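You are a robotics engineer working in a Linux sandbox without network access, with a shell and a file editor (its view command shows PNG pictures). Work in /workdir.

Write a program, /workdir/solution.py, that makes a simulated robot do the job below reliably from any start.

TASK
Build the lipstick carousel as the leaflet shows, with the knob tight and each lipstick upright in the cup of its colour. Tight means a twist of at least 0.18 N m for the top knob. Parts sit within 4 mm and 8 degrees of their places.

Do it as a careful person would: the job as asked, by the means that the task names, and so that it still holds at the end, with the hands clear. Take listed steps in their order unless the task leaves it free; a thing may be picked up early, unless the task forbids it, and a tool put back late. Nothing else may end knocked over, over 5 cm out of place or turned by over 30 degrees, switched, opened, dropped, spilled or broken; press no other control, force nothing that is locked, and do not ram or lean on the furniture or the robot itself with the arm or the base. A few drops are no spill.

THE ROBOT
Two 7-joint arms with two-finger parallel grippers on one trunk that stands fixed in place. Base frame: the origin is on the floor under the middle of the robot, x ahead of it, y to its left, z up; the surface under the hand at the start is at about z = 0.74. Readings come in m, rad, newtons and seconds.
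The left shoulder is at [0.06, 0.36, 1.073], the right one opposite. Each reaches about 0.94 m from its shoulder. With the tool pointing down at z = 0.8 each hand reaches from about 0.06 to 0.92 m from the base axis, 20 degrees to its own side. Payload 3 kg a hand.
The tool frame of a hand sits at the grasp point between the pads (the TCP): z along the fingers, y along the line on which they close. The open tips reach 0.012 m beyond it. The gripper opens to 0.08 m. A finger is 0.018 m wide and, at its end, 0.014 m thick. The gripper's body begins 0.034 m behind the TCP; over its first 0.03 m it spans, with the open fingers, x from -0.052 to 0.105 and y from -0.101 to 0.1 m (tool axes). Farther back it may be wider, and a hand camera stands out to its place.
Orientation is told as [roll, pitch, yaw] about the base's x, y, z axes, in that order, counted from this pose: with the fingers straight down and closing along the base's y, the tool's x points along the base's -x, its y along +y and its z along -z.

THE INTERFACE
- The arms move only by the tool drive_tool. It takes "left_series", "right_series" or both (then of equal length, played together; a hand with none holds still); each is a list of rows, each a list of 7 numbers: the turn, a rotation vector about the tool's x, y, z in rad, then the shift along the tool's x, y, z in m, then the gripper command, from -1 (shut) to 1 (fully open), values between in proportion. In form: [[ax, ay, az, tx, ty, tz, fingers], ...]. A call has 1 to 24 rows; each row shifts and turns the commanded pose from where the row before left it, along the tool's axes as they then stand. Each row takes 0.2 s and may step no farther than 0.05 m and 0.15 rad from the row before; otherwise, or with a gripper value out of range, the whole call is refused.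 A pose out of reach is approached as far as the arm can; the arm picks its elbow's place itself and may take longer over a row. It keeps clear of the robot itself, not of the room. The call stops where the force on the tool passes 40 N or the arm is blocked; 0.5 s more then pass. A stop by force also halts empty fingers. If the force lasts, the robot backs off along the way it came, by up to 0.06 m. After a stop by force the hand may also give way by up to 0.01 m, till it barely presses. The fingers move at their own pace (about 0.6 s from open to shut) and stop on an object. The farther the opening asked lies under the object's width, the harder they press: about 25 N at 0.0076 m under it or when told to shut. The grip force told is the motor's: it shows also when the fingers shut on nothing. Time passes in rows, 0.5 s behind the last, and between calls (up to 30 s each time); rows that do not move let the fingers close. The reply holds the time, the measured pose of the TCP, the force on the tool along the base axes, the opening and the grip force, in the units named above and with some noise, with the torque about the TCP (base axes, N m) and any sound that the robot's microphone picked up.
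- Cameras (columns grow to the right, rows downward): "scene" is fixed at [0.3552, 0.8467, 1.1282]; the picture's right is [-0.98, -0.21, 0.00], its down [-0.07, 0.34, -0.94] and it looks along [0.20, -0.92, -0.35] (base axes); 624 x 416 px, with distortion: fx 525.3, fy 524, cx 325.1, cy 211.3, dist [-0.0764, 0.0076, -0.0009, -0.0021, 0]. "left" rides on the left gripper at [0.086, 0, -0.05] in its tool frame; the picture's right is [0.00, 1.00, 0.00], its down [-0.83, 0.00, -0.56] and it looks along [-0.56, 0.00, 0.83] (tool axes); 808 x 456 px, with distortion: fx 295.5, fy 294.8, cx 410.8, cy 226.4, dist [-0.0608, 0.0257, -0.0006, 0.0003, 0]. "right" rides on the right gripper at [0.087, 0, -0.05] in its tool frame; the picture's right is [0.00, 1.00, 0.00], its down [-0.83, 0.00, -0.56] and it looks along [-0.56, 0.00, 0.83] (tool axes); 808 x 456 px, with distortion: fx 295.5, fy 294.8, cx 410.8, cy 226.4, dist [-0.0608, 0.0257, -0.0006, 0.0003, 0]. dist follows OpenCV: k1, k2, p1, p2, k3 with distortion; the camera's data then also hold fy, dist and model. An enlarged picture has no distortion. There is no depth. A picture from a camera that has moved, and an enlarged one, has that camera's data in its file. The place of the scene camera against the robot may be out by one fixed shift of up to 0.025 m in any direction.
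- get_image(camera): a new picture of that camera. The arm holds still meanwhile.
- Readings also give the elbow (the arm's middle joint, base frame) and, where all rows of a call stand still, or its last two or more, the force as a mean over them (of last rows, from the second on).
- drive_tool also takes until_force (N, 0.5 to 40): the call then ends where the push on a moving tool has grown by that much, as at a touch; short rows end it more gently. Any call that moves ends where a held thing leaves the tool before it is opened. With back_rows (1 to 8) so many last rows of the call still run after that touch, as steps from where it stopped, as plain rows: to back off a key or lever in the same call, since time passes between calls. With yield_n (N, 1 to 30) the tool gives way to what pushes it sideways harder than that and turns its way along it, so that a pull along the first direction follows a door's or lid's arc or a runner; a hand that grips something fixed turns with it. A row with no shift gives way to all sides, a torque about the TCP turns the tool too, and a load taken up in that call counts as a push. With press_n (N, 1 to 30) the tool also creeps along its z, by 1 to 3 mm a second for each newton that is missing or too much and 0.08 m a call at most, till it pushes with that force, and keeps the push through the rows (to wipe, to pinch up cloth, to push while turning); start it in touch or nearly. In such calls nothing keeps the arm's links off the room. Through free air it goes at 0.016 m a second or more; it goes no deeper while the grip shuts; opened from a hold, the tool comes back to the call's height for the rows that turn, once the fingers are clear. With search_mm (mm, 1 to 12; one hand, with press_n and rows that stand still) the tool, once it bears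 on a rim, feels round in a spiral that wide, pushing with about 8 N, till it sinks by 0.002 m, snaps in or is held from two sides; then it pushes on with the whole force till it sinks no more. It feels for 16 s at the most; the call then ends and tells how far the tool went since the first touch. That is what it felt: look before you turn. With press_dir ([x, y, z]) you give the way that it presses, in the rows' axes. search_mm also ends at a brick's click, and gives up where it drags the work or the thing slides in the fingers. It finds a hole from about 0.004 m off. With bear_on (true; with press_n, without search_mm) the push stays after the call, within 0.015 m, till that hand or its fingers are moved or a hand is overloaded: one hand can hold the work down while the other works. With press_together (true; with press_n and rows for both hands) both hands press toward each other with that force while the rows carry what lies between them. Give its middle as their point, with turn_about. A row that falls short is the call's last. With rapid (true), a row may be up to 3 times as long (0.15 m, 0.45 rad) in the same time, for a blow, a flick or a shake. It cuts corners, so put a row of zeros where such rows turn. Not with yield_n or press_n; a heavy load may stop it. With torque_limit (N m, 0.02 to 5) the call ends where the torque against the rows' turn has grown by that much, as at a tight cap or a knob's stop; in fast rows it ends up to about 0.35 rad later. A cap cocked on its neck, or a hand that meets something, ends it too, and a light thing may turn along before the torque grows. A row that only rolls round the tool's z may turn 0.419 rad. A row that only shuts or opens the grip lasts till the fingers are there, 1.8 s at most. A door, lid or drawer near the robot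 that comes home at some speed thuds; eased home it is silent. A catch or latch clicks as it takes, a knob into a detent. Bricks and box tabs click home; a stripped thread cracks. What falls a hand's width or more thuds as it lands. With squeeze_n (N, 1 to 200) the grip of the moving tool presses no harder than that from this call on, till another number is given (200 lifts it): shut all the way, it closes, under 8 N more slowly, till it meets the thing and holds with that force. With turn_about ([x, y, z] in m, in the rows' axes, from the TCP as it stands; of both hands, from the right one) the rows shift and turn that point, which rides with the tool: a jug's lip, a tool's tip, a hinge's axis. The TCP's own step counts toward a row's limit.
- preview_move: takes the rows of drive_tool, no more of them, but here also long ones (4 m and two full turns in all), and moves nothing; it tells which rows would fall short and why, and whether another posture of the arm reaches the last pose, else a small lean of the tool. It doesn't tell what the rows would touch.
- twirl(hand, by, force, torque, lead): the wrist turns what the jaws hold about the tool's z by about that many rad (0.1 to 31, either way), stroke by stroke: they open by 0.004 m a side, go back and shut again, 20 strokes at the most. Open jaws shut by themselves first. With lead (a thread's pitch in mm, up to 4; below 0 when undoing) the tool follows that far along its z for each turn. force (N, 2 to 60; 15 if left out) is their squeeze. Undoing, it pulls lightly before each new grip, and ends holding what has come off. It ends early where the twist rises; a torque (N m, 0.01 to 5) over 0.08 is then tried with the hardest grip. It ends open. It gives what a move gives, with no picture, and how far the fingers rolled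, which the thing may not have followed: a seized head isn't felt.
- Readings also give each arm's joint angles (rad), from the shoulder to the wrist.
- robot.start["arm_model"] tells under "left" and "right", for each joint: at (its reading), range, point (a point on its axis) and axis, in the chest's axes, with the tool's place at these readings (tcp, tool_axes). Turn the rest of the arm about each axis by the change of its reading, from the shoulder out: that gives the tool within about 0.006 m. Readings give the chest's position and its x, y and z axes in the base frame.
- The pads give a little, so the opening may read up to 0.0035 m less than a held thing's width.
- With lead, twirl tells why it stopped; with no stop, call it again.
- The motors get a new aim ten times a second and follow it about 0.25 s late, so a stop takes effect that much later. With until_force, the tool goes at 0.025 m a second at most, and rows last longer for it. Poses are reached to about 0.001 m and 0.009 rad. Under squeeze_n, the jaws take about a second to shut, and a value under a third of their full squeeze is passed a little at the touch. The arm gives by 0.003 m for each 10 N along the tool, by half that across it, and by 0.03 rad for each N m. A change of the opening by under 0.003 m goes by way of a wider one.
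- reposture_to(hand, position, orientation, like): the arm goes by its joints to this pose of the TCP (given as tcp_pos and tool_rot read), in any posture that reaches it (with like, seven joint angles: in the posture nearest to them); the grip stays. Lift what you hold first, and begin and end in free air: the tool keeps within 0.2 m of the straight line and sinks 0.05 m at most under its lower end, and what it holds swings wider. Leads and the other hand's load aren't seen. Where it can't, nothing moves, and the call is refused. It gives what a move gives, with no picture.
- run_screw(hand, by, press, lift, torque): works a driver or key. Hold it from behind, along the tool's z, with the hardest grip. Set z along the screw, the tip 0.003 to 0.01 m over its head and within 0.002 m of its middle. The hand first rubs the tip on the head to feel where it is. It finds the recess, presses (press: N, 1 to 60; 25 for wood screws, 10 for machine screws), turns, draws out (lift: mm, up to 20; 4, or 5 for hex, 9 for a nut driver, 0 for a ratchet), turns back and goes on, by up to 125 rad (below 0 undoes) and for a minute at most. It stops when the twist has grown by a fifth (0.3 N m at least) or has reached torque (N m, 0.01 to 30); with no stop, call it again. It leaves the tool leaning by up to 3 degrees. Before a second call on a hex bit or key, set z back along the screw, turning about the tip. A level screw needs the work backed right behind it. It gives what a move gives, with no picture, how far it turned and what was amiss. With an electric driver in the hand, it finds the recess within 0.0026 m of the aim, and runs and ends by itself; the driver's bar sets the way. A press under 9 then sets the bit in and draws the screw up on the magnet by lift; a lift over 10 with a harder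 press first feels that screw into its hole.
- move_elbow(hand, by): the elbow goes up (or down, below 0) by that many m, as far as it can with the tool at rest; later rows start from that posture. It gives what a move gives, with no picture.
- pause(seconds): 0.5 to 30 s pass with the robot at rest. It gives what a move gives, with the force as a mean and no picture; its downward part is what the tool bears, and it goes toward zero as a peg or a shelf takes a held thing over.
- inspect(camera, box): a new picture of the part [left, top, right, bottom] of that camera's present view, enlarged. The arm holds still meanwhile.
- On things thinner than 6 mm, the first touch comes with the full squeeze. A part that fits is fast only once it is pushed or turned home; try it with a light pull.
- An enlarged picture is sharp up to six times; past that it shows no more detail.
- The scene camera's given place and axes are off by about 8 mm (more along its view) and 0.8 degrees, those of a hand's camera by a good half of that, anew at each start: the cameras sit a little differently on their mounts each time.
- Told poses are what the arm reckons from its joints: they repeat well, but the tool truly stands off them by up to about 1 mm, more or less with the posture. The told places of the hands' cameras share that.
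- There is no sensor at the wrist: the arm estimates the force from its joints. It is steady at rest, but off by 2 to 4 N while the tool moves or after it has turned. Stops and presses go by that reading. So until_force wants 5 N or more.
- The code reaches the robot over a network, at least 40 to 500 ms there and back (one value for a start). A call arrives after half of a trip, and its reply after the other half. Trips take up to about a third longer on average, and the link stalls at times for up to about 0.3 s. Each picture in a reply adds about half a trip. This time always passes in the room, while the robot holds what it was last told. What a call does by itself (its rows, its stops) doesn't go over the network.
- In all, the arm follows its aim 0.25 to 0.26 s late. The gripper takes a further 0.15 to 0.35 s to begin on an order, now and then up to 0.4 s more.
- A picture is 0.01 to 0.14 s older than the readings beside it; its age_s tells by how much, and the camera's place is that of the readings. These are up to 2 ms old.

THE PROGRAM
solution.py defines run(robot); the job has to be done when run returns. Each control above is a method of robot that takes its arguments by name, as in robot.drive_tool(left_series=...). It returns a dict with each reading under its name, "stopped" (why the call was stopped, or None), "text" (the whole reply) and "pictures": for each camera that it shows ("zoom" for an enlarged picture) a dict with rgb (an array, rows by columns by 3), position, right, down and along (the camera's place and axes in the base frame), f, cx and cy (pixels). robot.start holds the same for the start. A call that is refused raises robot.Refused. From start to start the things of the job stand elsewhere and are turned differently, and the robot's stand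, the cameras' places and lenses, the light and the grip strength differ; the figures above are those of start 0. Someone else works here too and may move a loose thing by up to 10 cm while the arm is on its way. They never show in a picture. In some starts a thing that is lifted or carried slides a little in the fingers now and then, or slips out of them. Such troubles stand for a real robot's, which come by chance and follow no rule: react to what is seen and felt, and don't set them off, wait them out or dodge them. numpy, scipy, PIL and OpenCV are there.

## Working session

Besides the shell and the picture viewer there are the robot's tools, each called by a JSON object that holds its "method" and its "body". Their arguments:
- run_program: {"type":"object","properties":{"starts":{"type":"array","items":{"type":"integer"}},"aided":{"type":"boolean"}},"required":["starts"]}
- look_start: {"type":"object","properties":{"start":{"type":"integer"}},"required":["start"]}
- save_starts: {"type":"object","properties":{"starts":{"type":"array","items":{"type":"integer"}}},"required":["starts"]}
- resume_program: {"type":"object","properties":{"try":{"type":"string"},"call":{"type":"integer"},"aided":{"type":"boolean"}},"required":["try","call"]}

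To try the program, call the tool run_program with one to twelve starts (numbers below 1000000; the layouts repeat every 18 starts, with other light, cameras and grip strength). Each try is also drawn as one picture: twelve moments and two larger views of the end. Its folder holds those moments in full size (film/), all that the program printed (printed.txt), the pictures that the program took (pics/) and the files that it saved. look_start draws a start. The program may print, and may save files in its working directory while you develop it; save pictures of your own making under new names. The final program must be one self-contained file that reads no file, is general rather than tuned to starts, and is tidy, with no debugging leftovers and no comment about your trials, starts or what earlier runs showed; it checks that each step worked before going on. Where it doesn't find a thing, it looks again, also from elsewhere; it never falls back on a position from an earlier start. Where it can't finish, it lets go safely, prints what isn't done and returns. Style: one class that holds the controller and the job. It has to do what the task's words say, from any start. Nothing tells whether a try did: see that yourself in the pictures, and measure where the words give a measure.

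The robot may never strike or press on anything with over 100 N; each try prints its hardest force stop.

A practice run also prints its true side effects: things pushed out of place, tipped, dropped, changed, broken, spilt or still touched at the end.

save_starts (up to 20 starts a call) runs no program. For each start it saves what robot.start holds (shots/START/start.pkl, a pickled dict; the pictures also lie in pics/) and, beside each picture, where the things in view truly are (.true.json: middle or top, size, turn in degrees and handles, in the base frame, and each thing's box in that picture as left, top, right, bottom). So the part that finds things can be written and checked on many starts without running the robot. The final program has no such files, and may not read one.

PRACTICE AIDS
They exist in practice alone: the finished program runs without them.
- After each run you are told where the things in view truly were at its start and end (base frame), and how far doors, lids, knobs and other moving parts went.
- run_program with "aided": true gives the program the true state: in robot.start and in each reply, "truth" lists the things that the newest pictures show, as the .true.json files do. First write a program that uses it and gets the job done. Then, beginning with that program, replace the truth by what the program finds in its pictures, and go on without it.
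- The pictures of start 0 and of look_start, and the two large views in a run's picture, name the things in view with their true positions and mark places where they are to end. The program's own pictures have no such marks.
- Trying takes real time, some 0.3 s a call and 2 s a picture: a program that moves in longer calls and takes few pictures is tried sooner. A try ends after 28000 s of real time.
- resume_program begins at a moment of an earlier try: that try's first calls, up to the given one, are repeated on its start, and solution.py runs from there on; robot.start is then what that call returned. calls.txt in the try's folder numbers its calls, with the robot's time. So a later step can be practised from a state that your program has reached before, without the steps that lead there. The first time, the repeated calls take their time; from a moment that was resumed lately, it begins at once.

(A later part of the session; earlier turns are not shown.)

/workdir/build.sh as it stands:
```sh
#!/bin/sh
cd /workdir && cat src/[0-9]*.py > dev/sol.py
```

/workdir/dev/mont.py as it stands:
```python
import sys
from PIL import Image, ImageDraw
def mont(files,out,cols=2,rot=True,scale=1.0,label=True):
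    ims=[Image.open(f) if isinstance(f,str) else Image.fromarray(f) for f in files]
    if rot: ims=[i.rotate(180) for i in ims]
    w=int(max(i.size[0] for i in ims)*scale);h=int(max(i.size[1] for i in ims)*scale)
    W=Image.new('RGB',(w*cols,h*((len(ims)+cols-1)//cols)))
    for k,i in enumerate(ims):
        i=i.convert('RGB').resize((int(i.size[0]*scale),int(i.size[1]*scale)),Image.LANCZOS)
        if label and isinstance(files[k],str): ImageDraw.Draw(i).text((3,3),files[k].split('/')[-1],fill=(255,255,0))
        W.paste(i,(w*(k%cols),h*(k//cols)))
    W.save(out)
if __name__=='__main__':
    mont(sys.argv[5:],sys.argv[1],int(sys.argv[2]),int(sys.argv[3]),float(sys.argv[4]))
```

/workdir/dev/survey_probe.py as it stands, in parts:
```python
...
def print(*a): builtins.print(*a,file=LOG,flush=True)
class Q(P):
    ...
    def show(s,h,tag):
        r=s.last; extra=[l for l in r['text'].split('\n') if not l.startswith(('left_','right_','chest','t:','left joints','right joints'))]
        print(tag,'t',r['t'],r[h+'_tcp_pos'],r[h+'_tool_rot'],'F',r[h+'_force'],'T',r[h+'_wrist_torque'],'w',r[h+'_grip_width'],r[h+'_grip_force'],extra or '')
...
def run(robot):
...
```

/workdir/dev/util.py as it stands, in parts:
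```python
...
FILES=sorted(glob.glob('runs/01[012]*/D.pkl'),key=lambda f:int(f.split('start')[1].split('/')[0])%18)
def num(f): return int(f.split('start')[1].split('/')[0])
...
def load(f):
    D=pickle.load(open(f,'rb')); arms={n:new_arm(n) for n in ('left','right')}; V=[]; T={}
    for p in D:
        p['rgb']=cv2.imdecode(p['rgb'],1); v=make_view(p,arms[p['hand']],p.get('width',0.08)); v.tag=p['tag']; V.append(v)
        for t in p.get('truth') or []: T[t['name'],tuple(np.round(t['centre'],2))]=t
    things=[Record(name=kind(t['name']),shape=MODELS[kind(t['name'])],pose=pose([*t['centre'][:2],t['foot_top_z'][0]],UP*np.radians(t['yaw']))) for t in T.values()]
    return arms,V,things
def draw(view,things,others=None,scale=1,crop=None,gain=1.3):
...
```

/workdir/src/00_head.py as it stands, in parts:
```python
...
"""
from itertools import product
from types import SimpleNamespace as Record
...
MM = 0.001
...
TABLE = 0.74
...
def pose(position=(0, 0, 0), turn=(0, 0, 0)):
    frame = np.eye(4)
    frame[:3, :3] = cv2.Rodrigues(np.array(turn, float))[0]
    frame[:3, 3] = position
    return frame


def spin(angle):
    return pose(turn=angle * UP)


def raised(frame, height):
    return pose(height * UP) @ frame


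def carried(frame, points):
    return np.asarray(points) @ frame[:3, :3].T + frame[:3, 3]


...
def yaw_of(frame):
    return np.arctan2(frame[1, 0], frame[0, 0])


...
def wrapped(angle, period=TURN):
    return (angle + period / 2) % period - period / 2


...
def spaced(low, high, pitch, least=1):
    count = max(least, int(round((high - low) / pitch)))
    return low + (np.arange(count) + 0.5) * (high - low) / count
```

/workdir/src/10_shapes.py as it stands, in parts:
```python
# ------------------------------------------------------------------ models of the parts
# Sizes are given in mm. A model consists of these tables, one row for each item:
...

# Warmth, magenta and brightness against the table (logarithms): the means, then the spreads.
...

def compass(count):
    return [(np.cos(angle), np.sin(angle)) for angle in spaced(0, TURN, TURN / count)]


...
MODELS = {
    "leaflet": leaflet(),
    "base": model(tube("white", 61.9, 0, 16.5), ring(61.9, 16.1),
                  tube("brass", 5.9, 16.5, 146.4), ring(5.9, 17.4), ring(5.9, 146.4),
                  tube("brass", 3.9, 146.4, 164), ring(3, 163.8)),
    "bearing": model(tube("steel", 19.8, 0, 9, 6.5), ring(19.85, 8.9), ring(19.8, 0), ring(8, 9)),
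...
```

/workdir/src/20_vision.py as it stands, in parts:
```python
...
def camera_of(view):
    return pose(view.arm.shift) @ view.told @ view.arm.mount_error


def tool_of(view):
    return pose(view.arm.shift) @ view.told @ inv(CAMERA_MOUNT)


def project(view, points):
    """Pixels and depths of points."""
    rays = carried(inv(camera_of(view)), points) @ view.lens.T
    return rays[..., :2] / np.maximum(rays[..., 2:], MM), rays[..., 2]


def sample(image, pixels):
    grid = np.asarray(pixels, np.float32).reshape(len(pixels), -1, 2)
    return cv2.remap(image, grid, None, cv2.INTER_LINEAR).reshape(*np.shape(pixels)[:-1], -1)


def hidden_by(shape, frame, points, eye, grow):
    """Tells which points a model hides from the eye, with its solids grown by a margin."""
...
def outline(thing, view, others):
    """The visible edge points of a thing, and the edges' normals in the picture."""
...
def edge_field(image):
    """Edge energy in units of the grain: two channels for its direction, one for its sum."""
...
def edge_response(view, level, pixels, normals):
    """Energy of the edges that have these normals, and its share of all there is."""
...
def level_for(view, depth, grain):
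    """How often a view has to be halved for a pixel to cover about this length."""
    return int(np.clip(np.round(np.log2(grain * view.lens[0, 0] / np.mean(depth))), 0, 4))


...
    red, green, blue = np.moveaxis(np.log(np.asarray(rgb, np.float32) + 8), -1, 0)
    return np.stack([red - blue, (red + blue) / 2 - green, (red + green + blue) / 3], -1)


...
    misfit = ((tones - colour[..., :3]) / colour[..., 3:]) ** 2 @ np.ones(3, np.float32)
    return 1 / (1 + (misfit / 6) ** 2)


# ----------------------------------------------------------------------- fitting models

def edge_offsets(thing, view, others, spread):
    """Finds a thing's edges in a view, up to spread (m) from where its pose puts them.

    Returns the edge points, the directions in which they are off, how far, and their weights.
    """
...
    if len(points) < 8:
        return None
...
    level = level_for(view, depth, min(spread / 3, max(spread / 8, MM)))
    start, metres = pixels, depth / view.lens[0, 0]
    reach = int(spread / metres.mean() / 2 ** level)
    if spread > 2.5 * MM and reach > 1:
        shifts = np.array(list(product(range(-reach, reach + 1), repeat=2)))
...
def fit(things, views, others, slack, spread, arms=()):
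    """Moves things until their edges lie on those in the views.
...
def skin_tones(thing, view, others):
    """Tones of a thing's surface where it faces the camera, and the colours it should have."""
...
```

```bash
cd /workdir && python3 - <<'E'
s=open('src/10_shapes.py').read()
a=s.index('# Warmth, magenta'); b=s.index('def compass')
s=s[:a]+'''# Warmth, magenta and brightness against the table's (see tone), and the brightness's spread.
COLOURS = dict(
    red=(0.53, 0.68, -0.7, 0.45), orange=(0.53, 0.14, -0.25, 0.4), beige=(0.19, 0.1, 0.0, 0.35),
    pink=(0.15, 0.44, 0.0, 0.4), purple=(-0.07, 0.68, -0.5, 0.45), brown=(0.27, 0.17, -0.8, 0.35),
    rose=(0.115, 0.215, 0.1, 0.45), white=(0.025, 0.085, 0.05, 0.5), brass=(0.28, -0.06, -0.3, 0.5),
    steel=(0.005, 0.085, -0.1, 0.55), black=(0.0, 0.1, -1.15, 0.4))


'''+s[b:]
open('src/10_shapes.py','w').write(s)
s=open('src/20_vision.py').read()
a=s.index('def tone'); b=s.index('# -------------------------------',a)
s=s[:a]+'''def tone(rgb):
    """Warmth, magenta and brightness of pixels, on a logarithmic scale."""
    mix = np.array([[3, 3, 2], [0, -6, 2], [-3, 3, 2]], np.float32) / 6
    return np.log(np.asarray(rgb, np.float32) + 8) @ mix


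def table_tone(views):
    """The tone of the table, the greenest large surface; it tells a camera's cast and gain."""
    grid = list(product(spaced(*WORK_AREA[0], 0.01), spaced(*WORK_AREA[1], 0.01), [TABLE]))
    rgb = np.vstack([sample(view.rgb, project(view, grid)[0]) for view in views])
    tones = tone(rgb[rgb.min(1) > 20])
    low, high = np.percentile(tones[:, 1], (8, 28))
    return np.median(tones[(tones[:, 1] >= low) & (tones[:, 1] <= high)], 0)


def likeness(tones, tints):
    """From 0 to 1: how well tones, taken against the table's, suit colours of the models."""
    colour = np.array(list(COLOURS.values()), np.float32)[tints]
    hue = colour[..., 0] + 1j * (colour[..., 1] - 0.08)
    off = tones - colour[..., :3]
    aside = (off[..., 0] + 1j * off[..., 1]) * (abs(hue) / hue)
    misfit = ((aside.real / (0.03 + 0.28 * abs(hue))) ** 2
              + (aside.imag / (0.03 + 0.06 * abs(hue))) ** 2 + (off[..., 2] / colour[..., 3]) ** 2)
    return 1 / (1 + (misfit / 5) ** 2)


'''+s[b:]
s+='''def match(thing, views, others):
    """How well the views bear out a thing's pose (0 to 1), and how much of it they show."""
    edges, colours = [np.zeros(0)], [np.zeros(0)]
    for view in views:
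        points, normals = outline(thing, view, others)
        if len(points):
            pixels, depth = project(view, points)
            level = level_for(view, depth, 0.5 * MM)
            edges.append(edge_response(view, level, pixels[:, None], normals)[1][:, 0])
            colours.append(likeness(*skin_tones(thing, view, others)))
    edges, colours = np.concatenate(edges), np.concatenate(colours)
    edge, colour = edges.sum() / (len(edges) + 4), (colours.sum() + 0.5) / (len(colours) + 1)
    return Record(score=max(edge, 0) * np.sqrt(colour), edge=edge, colour=colour,
                  shown=len(edges) / (len(thing.shape.edges) + 2 * len(thing.shape.walls)))


'''
open('src/20_vision.py','w').write(s)
s=open('src/00_head.py').read()
s=s.replace('UP = np','WORK_AREA = np.array([(0.18, 1.04), (-0.66, 0.66)])\nUP = np').replace('from itertools','from functools import cache\nfrom itertools')
open('src/00_head.py','w').write(s)
E
cat > src/30_search.py <<'E'
# ----------------------------------------------------------------------- finding things

GRID = 2 * MM


def uncovered(view, things):
    """A mask of the pixels that show neither the hand nor one of these things."""
    mask = np.ones(view.rgb.shape[:2], np.float32)
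    fingers = view.hand.cloud[view.hand.cloud[:, 2] > -0.0335]
    clouds = [carried(tool_of(view), fingers[side * fingers[:, 1] >= 0]) for side in (-1, 1)]
    for thing in things:
        cloud, waist = thing.shape.cloud, 0.02 if thing.name == "base" else 1.0
        clouds += [carried(thing.pose, cloud[side * (cloud[:, 2] - waist) > 0]) for side in (-1, 1)]
    for cloud in clouds:
        pixels, depth = project(view, cloud)
        if (depth > 0.02).any():
            cv2.fillConvexPoly(mask, cv2.convexHull(pixels[depth > 0.02].astype(np.int32)), 0)
    return mask


def evidence_maps(views, others, area):
    """Returns a function that maps the edges or a colour at a height, as the views agree."""
    xs, ys = np.meshgrid(*(np.arange(low, high, GRID, dtype=np.float32) for low, high in area))
    masks = [uncovered(view, others) for view in views]

    def from_above(view, image, z):
        plane = [[GRID, 0, area[0][0]], [0, GRID, area[1][0]], [0, 0, z], [0, 0, 1]]
        return cv2.warpPerspective(image, view.lens @ inv(camera_of(view))[:3] @ plane,
                                   xs.shape[::-1], flags=cv2.INTER_LINEAR | cv2.WARP_INVERSE_MAP)

    @cache
    def nearness(index):
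        x, y = camera_of(views[index])[:2, 3].astype(np.float32)
        return 1 / (1 + ((xs - x) ** 2 + (ys - y) ** 2) / 0.3 ** 2)

    @cache
    def tinted(index, tint):
        return likeness(tone(views[index].rgb) - views[index].arm.table_tone, tint)

    @cache
    def evidence(z, tint=None):
        total, weights = 0, 0.15
        for index, view in enumerate(views):
            weight = from_above(view, masks[index], z) * nearness(index)
            if tint is None:
                field = edge_field(from_above(view, view.rgb, z))
                value = (field[..., 0] + 1j * field[..., 1]) / (field[..., 2] + 1)
            else:
                value = from_above(view, tinted(index, tint), z)
            total, weights = total + weight * value, weights + weight
        return total / weights

    return evidence


def likely_poses(shape, rests, evidence, area, count):
    """The poses on the table at which the evidence suits a model best."""
    best, chosen = 0, 0
    for index, rest in enumerate(rests):
        ways = shape.edges[:, 3:] @ rest[:3, :3].T
        edges = carried(rest, shape.edges[:, :3])
        level = (abs(ways[:, 2]) < 0.1) & ~hidden_by(shape, rest, edges, (0, 0, 100), -0.6 * MM)
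        level &= edges[:, 2] > TABLE + 3 * MM
        cores = carried(rest, shape.skin[:, :3] - 2 * MM * shape.skin[:, 3:6])
        probes = [(point, None, -complex(way[0], -way[1]) ** 2 / (level.sum() + 5))
                  for point, way in zip(edges[level], ways[level])][::2]
        probes += [(point, int(tint), 0.5 / len(cores))
                   for point, tint in zip(cores, shape.skin[:, 6])]
        total = 0
        for (x, y, z), tint, factor in probes:
            layer = evidence(round(z / 0.006 + 0.3) * 0.006, tint)
            total += np.roll((layer * layer.dtype.type(factor)).real,
                             (-round(y / GRID), -round(x / GRID)), (0, 1))
        best, chosen = np.maximum(best, total), np.where(total > best, index, chosen)
    top = best.max()
    for _ in range(count):
        row, column = np.unravel_index(np.argmax(best), best.shape)
        if best[row, column] <= max(0.45 * top, 0.15):
            return
        yield pose((area[0][0] + column * GRID, area[1][0] + row * GRID, 0)) @ rests[
            chosen[row, column]]
        cv2.circle(best, (int(column), int(row)), int(max(0.4 * shape.size, 0.02) / GRID), 0, -1)


def resting_poses(name):
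    shape = MODELS[name]
    if name == "leaflet":
        return [raised(spin(angle), TABLE) for angle in spaced(-0.3, 0.3, 0.024)]
    steps = max(1, round(shape.period * shape.radius / (4.5 * MM)))
    return [raised(spin(k * shape.period / steps), TABLE) for k in range(steps)]


def overlap(thing, other):
    """Whether the middle of one thing lies in the other."""
    middle = carried(thing.pose, thing.shape.middle)
    if other.name == "leaflet":
        x, y, _ = carried(inv(other.pose), middle)
        return x > 0 and abs(y) < other.shape.cloud[:, 1].max()
    reach = 0.012 if other.name == "divider" else other.shape.radius + 0.005
    return norm((middle - carried(other.pose, other.shape.middle))[:2]) < reach


def table_slack(thing, shift=0.005):
    return [shift, shift, 0.003, 0, 0, 0.1 if thing.shape.period else 0]


def search(wanted, views, others, area=WORK_AREA, spread=0.005, least=0.42):
    """Looks for the wanted things in the views, and gives a pose to each one that it finds."""
    evidence, offers = evidence_maps(views, others, area), []
    names = [thing.name for thing in wanted]
    for name in dict.fromkeys(names):
        for guess in likely_poses(MODELS[name], resting_poses(name), evidence, area,
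                                  2 * names.count(name) + 3):
            offer = Record(name=name, shape=MODELS[name], pose=guess)
            fit([offer], views, others, [table_slack(offer, spread)], spread)
            offer.score = match(offer, views, others).score
            offers.append(offer)
            DEBUG(offer, guess, match(offer, views, others))  #dev
    found = []
    for offer in sorted(offers, key=lambda offer: -offer.score):
        thing = next((t for t in wanted if t.name == offer.name and t.pose is None), None)
        if thing and offer.score > least and not any(overlap(offer, o) for o in others + found):
            thing.pose = offer.pose
            found.append(thing)
    return found


E
./build.sh
cat > dev/d1.py <<'E'
from util import *
def one(f):
    arms,V,TR=load(f); t0=time.time(); log=[]
    sol.DEBUG=lambda o,g,m: log.append((o,g,m))
    for a in arms.values(): a.table_tone=table_tone([v for v in V if v.arm is a])
    A=list(arms.values())
    T=[Record(name=n,shape=MODELS[n],pose=None) for n in list(MODELS)+['bearing']+['divider']*3]
    known=lambda:[t for t in T if t.pose is not None]
    G=lambda *k:[t for t in T if any(x in t.name for x in k) and t.pose is None]
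    sl=lambda t:[.005,.005,.0003 if t.name=='base' else .003,0,0,.05 if t.shape.period else 0]
    search(G('base','turntable'),V,known(),spread=0.015,least=0.05)
    fit(known(),V,known(),[sl(t) for t in known()],0.015,A)
    for t in known(): t.pose=None
    first=' '.join(f"{o.name[:2]}{m.score:.2f}" for o,g,m in log); log.clear(); t1=time.time()
    search(G('leaflet'),V,known(),spread=0.02)
    for g in (('base','turntable'),('divider','lipstick'),('bearing','sleeve','washer','knob')): search(G(*g),V,known())
    out=f"{num(f)} {t1-t0:.0f}s {time.time()-t1:.0f}s [{first}] "
    for n in MODELS:
        acc=[o.score for o,g,m in log if o.name==n and any(o.pose is t.pose for t in T)]; rej=[o.score for o,g,m in log if o.name==n and not any(o.pose is t.pose for t in T)]
        out+=f"{n[:3]} {min(acc+[9])*100:.0f}/{max(rej+[0])*100:.0f} "
    for t in T:
        if t.pose is None: out+=f"\n   MISSING {t.name}"
    for r in TR:
        c=[t for t in known() if t.name==r.name]
        if c:
            t=min(c,key=lambda t:norm(t.pose[:3,3]-r.pose[:3,3])); e=(t.pose[:3,3]-r.pose[:3,3])*1000; y=wrapped(yaw_of(t.pose)-yaw_of(r.pose),t.shape.period) if t.shape.period else 0
            if norm(e)>3.5 or abs(y)>0.03: out+=f"\n   OFF {t.name} {e} {y:.3f}"
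    print(out,flush=True)
    return f,(arms,[(t.name,t.pose) for t in T])
if __name__=='__main__':
    from multiprocessing import Pool
    F=[f for f in FILES if len(sys.argv)<2 or str(num(f)) in sys.argv]
    r=dict(Pool(2).map(one,F,1))
    if len(sys.argv)<2: pickle.dump(r,open('my/det.pkl','wb'))
E
python3 dev/d1.py
```

```text
108 19s 27s [ba0.47 ba0.07 ba0.14 ba0.06 ba0.10 la0.44 la0.12 la0.12 la0.08 la0.09 sm0.26 sm0.17 sm0.06 sm0.05 sm0.06] lea 88/52 bas 79/13 bea 70/31 lar 62/12 div 65/43 sle 68/50 sma 72/0 was 71/25 kno 81/66 red 69/47 ora 75/57 bei 68/11 pin 75/37 pur 76/35 bro 70/50 
   OFF base [-0.244 -1.645 -5.541] 0.000
   OFF divider [ 0.157 -2.105 -5.839] 0.006
   OFF divider [ 0.463 -2.313 -5.94 ] -0.005
   OFF divider [ 0.443 -1.948 -5.53 ] -0.002
   OFF divider [ 0.44  -1.988 -5.505] -0.001
   OFF red lipstick [ 0.443 -1.86  -5.285] 0.000
   OFF orange lipstick [ 0.47  -1.818 -4.704] 0.000
   OFF beige lipstick [ 0.292 -1.871 -4.71 ] 0.000
   OFF pink lipstick [-0.269 -2.262 -5.319] 0.000
   OFF purple lipstick [ 0.164 -1.648 -5.726] 0.000
   OFF brown lipstick [ 0.641 -2.37  -5.393] 0.000
   OFF bearing [ 0.284 -2.436 -5.916] 0.000
   OFF large turntable [-0.598 -1.94  -6.479] 0.012
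   OFF sleeve [-0.406 -1.941 -5.939] 0.000
   OFF bearing [-0.223 -2.461 -5.482] 0.000
   OFF small turntable [ 0.267 -1.876 -5.443] 0.002
109 20s 27s [ba0.38 ba0.11 ba0.07 ba0.12 ba0.08 la0.23 la0.10 la0.08 la0.13 la0.20 sm0.28 sm0.05 sm0.05 sm0.06 sm0.15] lea 89/55 bas 77/13 bea 53/38 lar 59/12 div 69/78 sle 69/52 sma 68/12 was 69/24 kno 76/62 red 68/43 ora 69/54 bei 66/14 pin 62/32 pur 68/31 bro 69/45 
   OFF beige lipstick [-0.889 -0.261  3.869] 0.000
   OFF pink lipstick [-0.779 -0.456  3.91 ] 0.000
   OFF brown lipstick [-1.157 -0.712  3.316] 0.000
2 19s 27s [ba0.27 ba0.09 ba0.10 ba0.06 ba0.07 la0.30 la0.12 la0.20 la0.08 la0.11 sm0.27 sm0.06 sm0.07 sm0.07 sm0.06] lea 87/50 bas 73/13 bea 67/28 lar 61/12 div 69/72 sle 62/44 sma 71/16 was 62/27 kno 68/57 red 67/46 ora 71/63 bei 65/28 pin 68/41 pur 71/35 bro 65/43 
111 19s 26s [ba0.48 ba0.11 ba0.05 ba0.09 ba0.08 la0.37 la0.15 la0.12 la0.11 la0.13 sm0.46 sm0.09 sm0.10] lea 85/44 bas 76/0 bea 67/34 lar 61/11 div 61/45 sle 900/66 sma 69/0 was 64/27 kno 69/52 red 68/45 ora 70/55 bei 65/15 pin 70/35 pur 75/38 bro 70/45 
   MISSING sleeve
   OFF base [ 0.032  1.404 -3.25 ] 0.000
   OFF divider [-0.146  1.397 -3.239] 0.000
113 18s 27s [ba0.60 ba0.15 ba0.11 la0.53 la0.10 la0.15 la0.12 la0.13 sm0.52] lea 93/58 bas 80/0 bea 67/28 lar 63/14 div 66/50 sle 900/39 sma 74/0 was 70/25 kno 67/42 red 75/47 ora 73/59 bei 72/50 pin 74/38 pur 74/40 bro 73/50 
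   MISSING sleeve
4 19s 27s [ba0.44 ba0.12 ba0.12 ba0.08 ba0.11 la0.41 la0.10 la0.12 la0.10 la0.08 sm0.53 sm0.12 sm0.12] lea 94/56 bas 74/0 bea 47/24 lar 58/11 div 71/42 sle 66/45 sma 72/14 was 61/24 kno 74/65 red 69/47 ora 68/60 bei 65/18 pin 57/35 pur 74/35 bro 75/45 
   OFF base [ 0.831 -0.444 -4.696] 0.000
   OFF divider [ 0.16  -1.19  -4.132] -0.001
   OFF divider [ 0.217 -1.15  -4.07 ] 0.001
   OFF divider [ 0.271 -0.96  -4.018] 0.003
   OFF divider [ 0.086 -0.97  -3.753] -0.001
   OFF red lipstick [ 0.143 -1.598 -3.727] 0.000
   OFF orange lipstick [ 0.807 -1.345 -4.413] 0.000
   OFF beige lipstick [ 0.336 -1.943 -3.541] 0.000
   OFF pink lipstick [-0.475 -1.338 -3.594] 0.000
   OFF purple lipstick [ 0.837 -1.267 -4.48 ] 0.000
   OFF brown lipstick [ 0.076 -1.742 -4.101] 0.000
   OFF bearing [ 0.097 -1.035 -5.05 ] 0.000
   OFF large turntable [ 0.153 -0.529 -5.063] -0.040
   OFF sleeve [ 0.205 -1.226 -4.638] 0.000
   OFF bearing [ 0.686 -0.44  -5.054] 0.000
   OFF small turntable [ 0.338 -1.051 -4.08 ] 0.003
7 19s 27s [ba0.68 la0.56 la0.13 la0.10 la0.12 la0.09 sm0.49 sm0.14 sm0.08] lea 85/49 bas 75/0 bea 49/32 lar 60/10 div 64/74 sle 60/41 sma 67/0 was 63/24 kno 67/53 red 59/43 ora 66/61 bei 54/17 pin 64/35 pur 70/38 bro 67/41 
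114 20s 27s [ba0.46 ba0.10 ba0.06 ba0.06 ba0.04 la0.41 la0.12 la0.11 la0.13 la0.06 sm0.36 sm0.16 sm0.06 sm0.05 sm0.09] lea 87/47 bas 73/8 bea 63/29 lar 63/12 div 63/75 sle 69/48 sma 67/0 was 71/26 kno 74/62 red 68/47 ora 73/55 bei 64/27 pin 70/34 pur 63/39 bro 69/46 
   OFF base [-0.184  1.161 -3.8  ] 0.000
   OFF divider [ 0.027  1.098 -4.469] 0.000
   OFF divider [ 0.056  0.63  -4.373] -0.001
   OFF divider [-0.154  0.911 -4.222] -0.002
   OFF divider [ 0.73   0.974 -3.994] 0.005
   OFF red lipstick [-0.015  1.413 -3.635] 0.000
   OFF orange lipstick [-0.054  1.762 -3.48 ] 0.000
   OFF pink lipstick [ 0.237  1.693 -3.437] 0.000
   OFF purple lipstick [ 0.617  1.46  -3.233] 0.000
   OFF brown lipstick [ 0.392  1.346 -3.6  ] 0.000
   OFF bearing [-0.136  1.373 -3.833] 0.000
   OFF large turntable [ 0.093  1.772 -3.545] 0.005
   OFF sleeve [ 0.285  1.149 -4.044] 0.000
   OFF bearing [-0.029  1.203 -4.181] 0.000
   OFF small turntable [ 0.049  0.619 -3.74 ] 0.004
115 19s 27s [ba0.49 ba0.12 ba0.10 ba0.09 la0.37 la0.09 la0.11 la0.13 la0.12 sm0.48 sm0.12 sm0.08] lea 91/53 bas 74/12 bea 67/29 lar 62/12 div 76/68 sle 60/44 sma 73/0 was 69/27 kno 69/56 red 69/48 ora 74/59 bei 70/23 pin 68/39 pur 74/38 bro 74/48 
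116 19s 27s [ba0.57 ba0.08 ba0.17 ba0.07 ba0.09 la0.49 la0.17 la0.15 la0.10 la0.12 sm0.50] lea 87/53 bas 80/9 bea 61/39 lar 67/15 div 69/78 sle 71/48 sma 75/0 was 73/24 kno 77/68 red 72/48 ora 78/63 bei 68/49 pin 71/37 pur 75/41 bro 77/40 
117 20s 28s [ba0.45 ba0.12 ba0.10 ba0.07 ba0.11 la0.46 la0.14 la0.12 la0.10 la0.08 sm0.31 sm0.09 sm0.06 sm0.05 sm0.08] lea 89/50 bas 77/12 bea 57/27 lar 62/14 div 67/45 sle 72/14 sma 71/0 was 45/22 kno 69/67 red 900/48 ora 76/57 bei 71/17 pin 70/37 pur 73/34 bro 77/48 
   MISSING red lipstick
   OFF base [ 1.263 -0.313 -8.688] 0.000
   OFF divider [ 0.904 -0.279 -8.337] 0.006
   OFF divider [ 1.008 -0.887 -8.272] 0.002
   OFF divider [ 0.862 -0.725 -8.076] -0.000
   OFF divider [ 0.789 -0.508 -7.973] 0.003
   OFF orange lipstick [ 1.072 -0.518 -8.045] 0.000
   OFF beige lipstick [ 1.08  -0.636 -7.18 ] 0.000
   OFF pink lipstick [ 0.818 -0.305 -8.183] 0.000
   OFF purple lipstick [ 1.716 -0.609 -8.342] 0.000
   OFF brown lipstick [ 0.841 -1.078 -8.5  ] 0.000
   OFF bearing [ 0.706 -0.023 -8.978] 0.000
   OFF large turntable [ 1.318 -0.181 -9.737] 0.007
   OFF sleeve [ 1.    -0.761 -8.968] 0.000
   OFF bearing [ 1.623  0.032 -8.851] 0.000
   OFF small turntable [ 1.238 -0.889 -7.904] 0.007
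118 20s 27s [ba0.48 ba0.12 ba0.04 ba0.12 ba0.05 la0.41 la0.13 la0.11 la0.09 la0.11 sm0.49] lea 93/55 bas 78/0 bea 72/38 lar 68/14 div 68/75 sle 66/49 sma 76/0 was 71/28 kno 77/64 red 68/48 ora 75/58 bei 71/16 pin 72/35 pur 75/42 bro 64/48 
119 19s 27s [ba0.41 ba0.12 ba0.11 ba0.10 ba0.11 la0.35 la0.11 la0.10 la0.09 la0.16 sm0.35 sm0.08 sm0.05 sm0.04 sm0.08] lea 90/56 bas 75/15 bea 59/34 lar 63/12 div 70/65 sle 69/44 sma 71/0 was 69/27 kno 71/66 red 69/46 ora 75/59 bei 67/18 pin 71/42 pur 75/38 bro 74/45 
   OFF base [-0.14   2.036 -5.616] 0.000
   OFF divider [-0.156  0.906 -5.866] 0.003
   OFF divider [-0.292  1.543 -5.098] -0.004
   OFF divider [-0.094  1.005 -4.917] -0.000
   OFF divider [ 0.197  1.538 -5.734] 0.003
   OFF red lipstick [-0.594  1.821 -4.632] 0.000
   OFF orange lipstick [-0.824  1.925 -4.688] 0.000
   OFF beige lipstick [ 0.334  0.96  -4.911] 0.000
   OFF pink lipstick [-0.545  1.039 -4.482] 0.000
   OFF purple lipstick [ 0.046  1.717 -5.546] 0.000
   OFF brown lipstick [ 0.219  1.403 -5.181] 0.000
   OFF bearing [-0.054  2.972 -5.077] 0.000
   OFF large turntable [-0.542  2.122 -5.636] -0.002
   OFF sleeve [-0.284  2.028 -5.306] 0.000
   OFF bearing [-0.205  1.325 -5.219] 0.000
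   OFF small turntable [-0.713  1.023 -4.873] 0.004
120 19s 27s [ba0.47 ba0.10 ba0.08 ba0.07 la0.42 la0.12 la0.09 la0.11 la0.11 sm0.36 sm0.07 sm0.06 sm0.06 sm0.07] lea 45/45 bas 73/0 bea 57/41 lar 59/11 div 71/60 sle 61/47 sma 68/0 was 68/25 kno 73/60 red 68/43 ora 72/56 bei 69/18 pin 69/35 pur 66/37 bro 62/46 
121 20s 28s [ba0.63 ba0.08 ba0.14 ba0.09 ba0.11 la0.52 la0.11 la0.08 la0.10 la0.12 sm0.53 sm0.09 sm0.10 sm0.05 sm0.07] lea 59/42 bas 79/9 bea 62/36 lar 63/12 div 59/44 sle 62/46 sma 68/12 was 63/30 kno 70/57 red 73/50 ora 74/58 bei 68/18 pin 68/38 pur 67/35 bro 71/46 
   OFF large turntable [ 0.487  1.645 -1.958] 0.037
14 20s 27s [ba0.48 ba0.14 ba0.06 ba0.09 ba0.05 la0.36 la0.11 la0.08 la0.13 la0.12 sm0.46 sm0.08 sm0.10 sm0.07] lea 55/43 bas 76/0 bea 49/32 lar 63/11 div 78/49 sle 68/39 sma 69/0 was 66/26 kno 61/65 red 70/43 ora 73/63 bei 65/14 pin 66/35 pur 67/36 bro 68/46 
1005 18s 26s [ba0.67 la0.51 la0.14 la0.11 la0.14 la0.12 sm0.60 sm0.10] lea 91/54 bas 83/0 bea 70/33 lar 67/12 div 69/70 sle 55/52 sma 68/11 was 71/27 kno 68/46 red 75/49 ora 79/60 bei 75/10 pin 74/36 pur 71/40 bro 71/49 
124 20s 26s [ba0.35 ba0.08 ba0.12 ba0.02 ba0.06 la0.39 la0.10 la0.08 la0.12 la0.23 sm0.25 sm0.14 sm0.08 sm0.02 sm0.07] lea 90/47 bas 76/0 bea 67/29 lar 62/11 div 55/73 sle 59/48 sma 70/0 was 64/25 kno 74/49 red 74/45 ora 68/56 bei 67/17 pin 72/36 pur 72/40 bro 66/47 
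125 19s 26s [ba0.47 ba0.13 ba0.13 ba0.10 ba0.08 la0.32 la0.09 la0.08 la0.21 la0.11 sm0.45 sm0.11 sm0.13 sm0.09 sm0.06] lea 92/56 bas 79/16 bea 64/34 lar 66/10 div 71/48 sle 69/48 sma 75/20 was 67/27 kno 74/61 red 77/47 ora 73/61 bei 66/15 pin 70/37 pur 75/39 bro 74/48 
```

```bash
cd /workdir && cat > dev/d2.py <<'E'
from util import *
R=pickle.load(open('my/det.pkl','rb')); ims=[]
for a in sys.argv[1:]:
    s,*ks=map(int,a.split(':')); f=[f for f in FILES if num(f)==s][0]
    arms,V,_=load(f); A,P=R[f]
    for v in V: v.arm=A[v.arm.name]
    T=[Record(name=n,shape=MODELS[n],pose=p) for n,p in P if p is not None]
    print(s,[(t.name,t.pose[:3,3],round(yaw_of(t.pose),3)) for t in T if t.name in('leaflet','knob','washer')])
    ims+=[draw(V[k],T) for k in ks]
mont(ims,'my/a.png',2,1,1)
E
python3 dev/d2.py 111:0:1 113:0 117:6 120:2 121:2; python3 - <<'E'
import sys; sys.path.insert(0,'/workdir/dev')
import d1,cProfile,pstats
cProfile.run("d1.one(d1.FILES[2])",'/tmp/p')
pstats.Stats('/tmp/p').sort_stats('tottime').print_stats(12)
E
```

```text
111 [('leaflet', array([0.81 , 0.131, 0.737]), np.float64(-0.032)), ('washer', array([0.824, 0.499, 0.737]), np.float64(0.0)), ('knob', array([0.79 , 0.415, 0.738]), np.float64(0.0))]
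113 [('leaflet', array([0.809, 0.071, 0.738]), np.float64(0.0)), ('washer', array([0.529, 0.192, 0.738]), np.float64(0.0)), ('knob', array([0.757, 0.214, 0.738]), np.float64(0.0))]
117 [('leaflet', array([ 0.862, -0.03 ,  0.732]), np.float64(0.002)), ('washer', array([0.92 , 0.234, 0.731]), np.float64(0.0)), ('knob', array([0.823, 0.144, 0.731]), np.float64(0.0))]
120 [('leaflet', array([0.759, 0.037, 0.739]), np.float64(-0.0)), ('washer', array([0.708, 0.24 , 0.744]), np.float64(0.0)), ('knob', array([0.541, 0.147, 0.739]), np.float64(0.0))]
121 [('leaflet', array([0.813, 0.172, 0.738]), np.float64(-0.031)), ('washer', array([0.546, 0.245, 0.743]), np.float64(0.0)), ('knob', array([0.737, 0.262, 0.743]), np.float64(0.0))]
2 21s 30s [ba0.27 ba0.09 ba0.10 ba0.06 ba0.07 la0.30 la0.12 la0.20 la0.08 la0.11 sm0.27 sm0.06 sm0.07 sm0.07 sm0.06] lea 87/50 bas 73/13 bea 67/28 lar 61/12 div 69/72 sle 62/44 sma 71/16 was 62/27 kno 68/57 red 67/46 ora 71/63 bei 65/28 pin 68/41 pur 71/35 bro 65/43 
Wed Dec 23 01:35:42 2026    /tmp/p

         8312046 function calls in 51.168 seconds

   Ordered by: internal time
   List reduced from 287 to 12 due to restriction <12>

   ncalls  tottime  percall  cumtime  percall filename:lineno(function)
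      113   12.950    0.115   38.367    0.340 /workdir/dev/sol.py:540(likely_poses)
     2856    6.558    0.002    6.558    0.002 {warpPerspective}
    23309    2.414    0.000    5.106    0.000 /workdir/dev/sol.py:265(hidden_by)
   272602    1.955    0.000    1.955    0.000 {method 'reduce' of 'numpy.ufunc' objects}
     1878    1.449    0.001    1.466    0.001 /workdir/dev/sol.py:365(likeness)
      119    1.035    0.009   12.249    0.103 /workdir/dev/sol.py:524(evidence)
     4980    0.802    0.000    8.019    0.002 /workdir/dev/sol.py:378(edge_offsets)
     7260    0.638    0.000    8.193    0.001 /workdir/dev/sol.py:302(outline)
     8778    0.603    0.000    6.808    0.001 /workdir/dev/sol.py:287(in_sight)
      360    0.601    0.002    2.499    0.007 /workdir/dev/sol.py:520(tinted)
      307    0.587    0.002    1.911    0.006 /workdir/dev/sol.py:321(edge_field)
```

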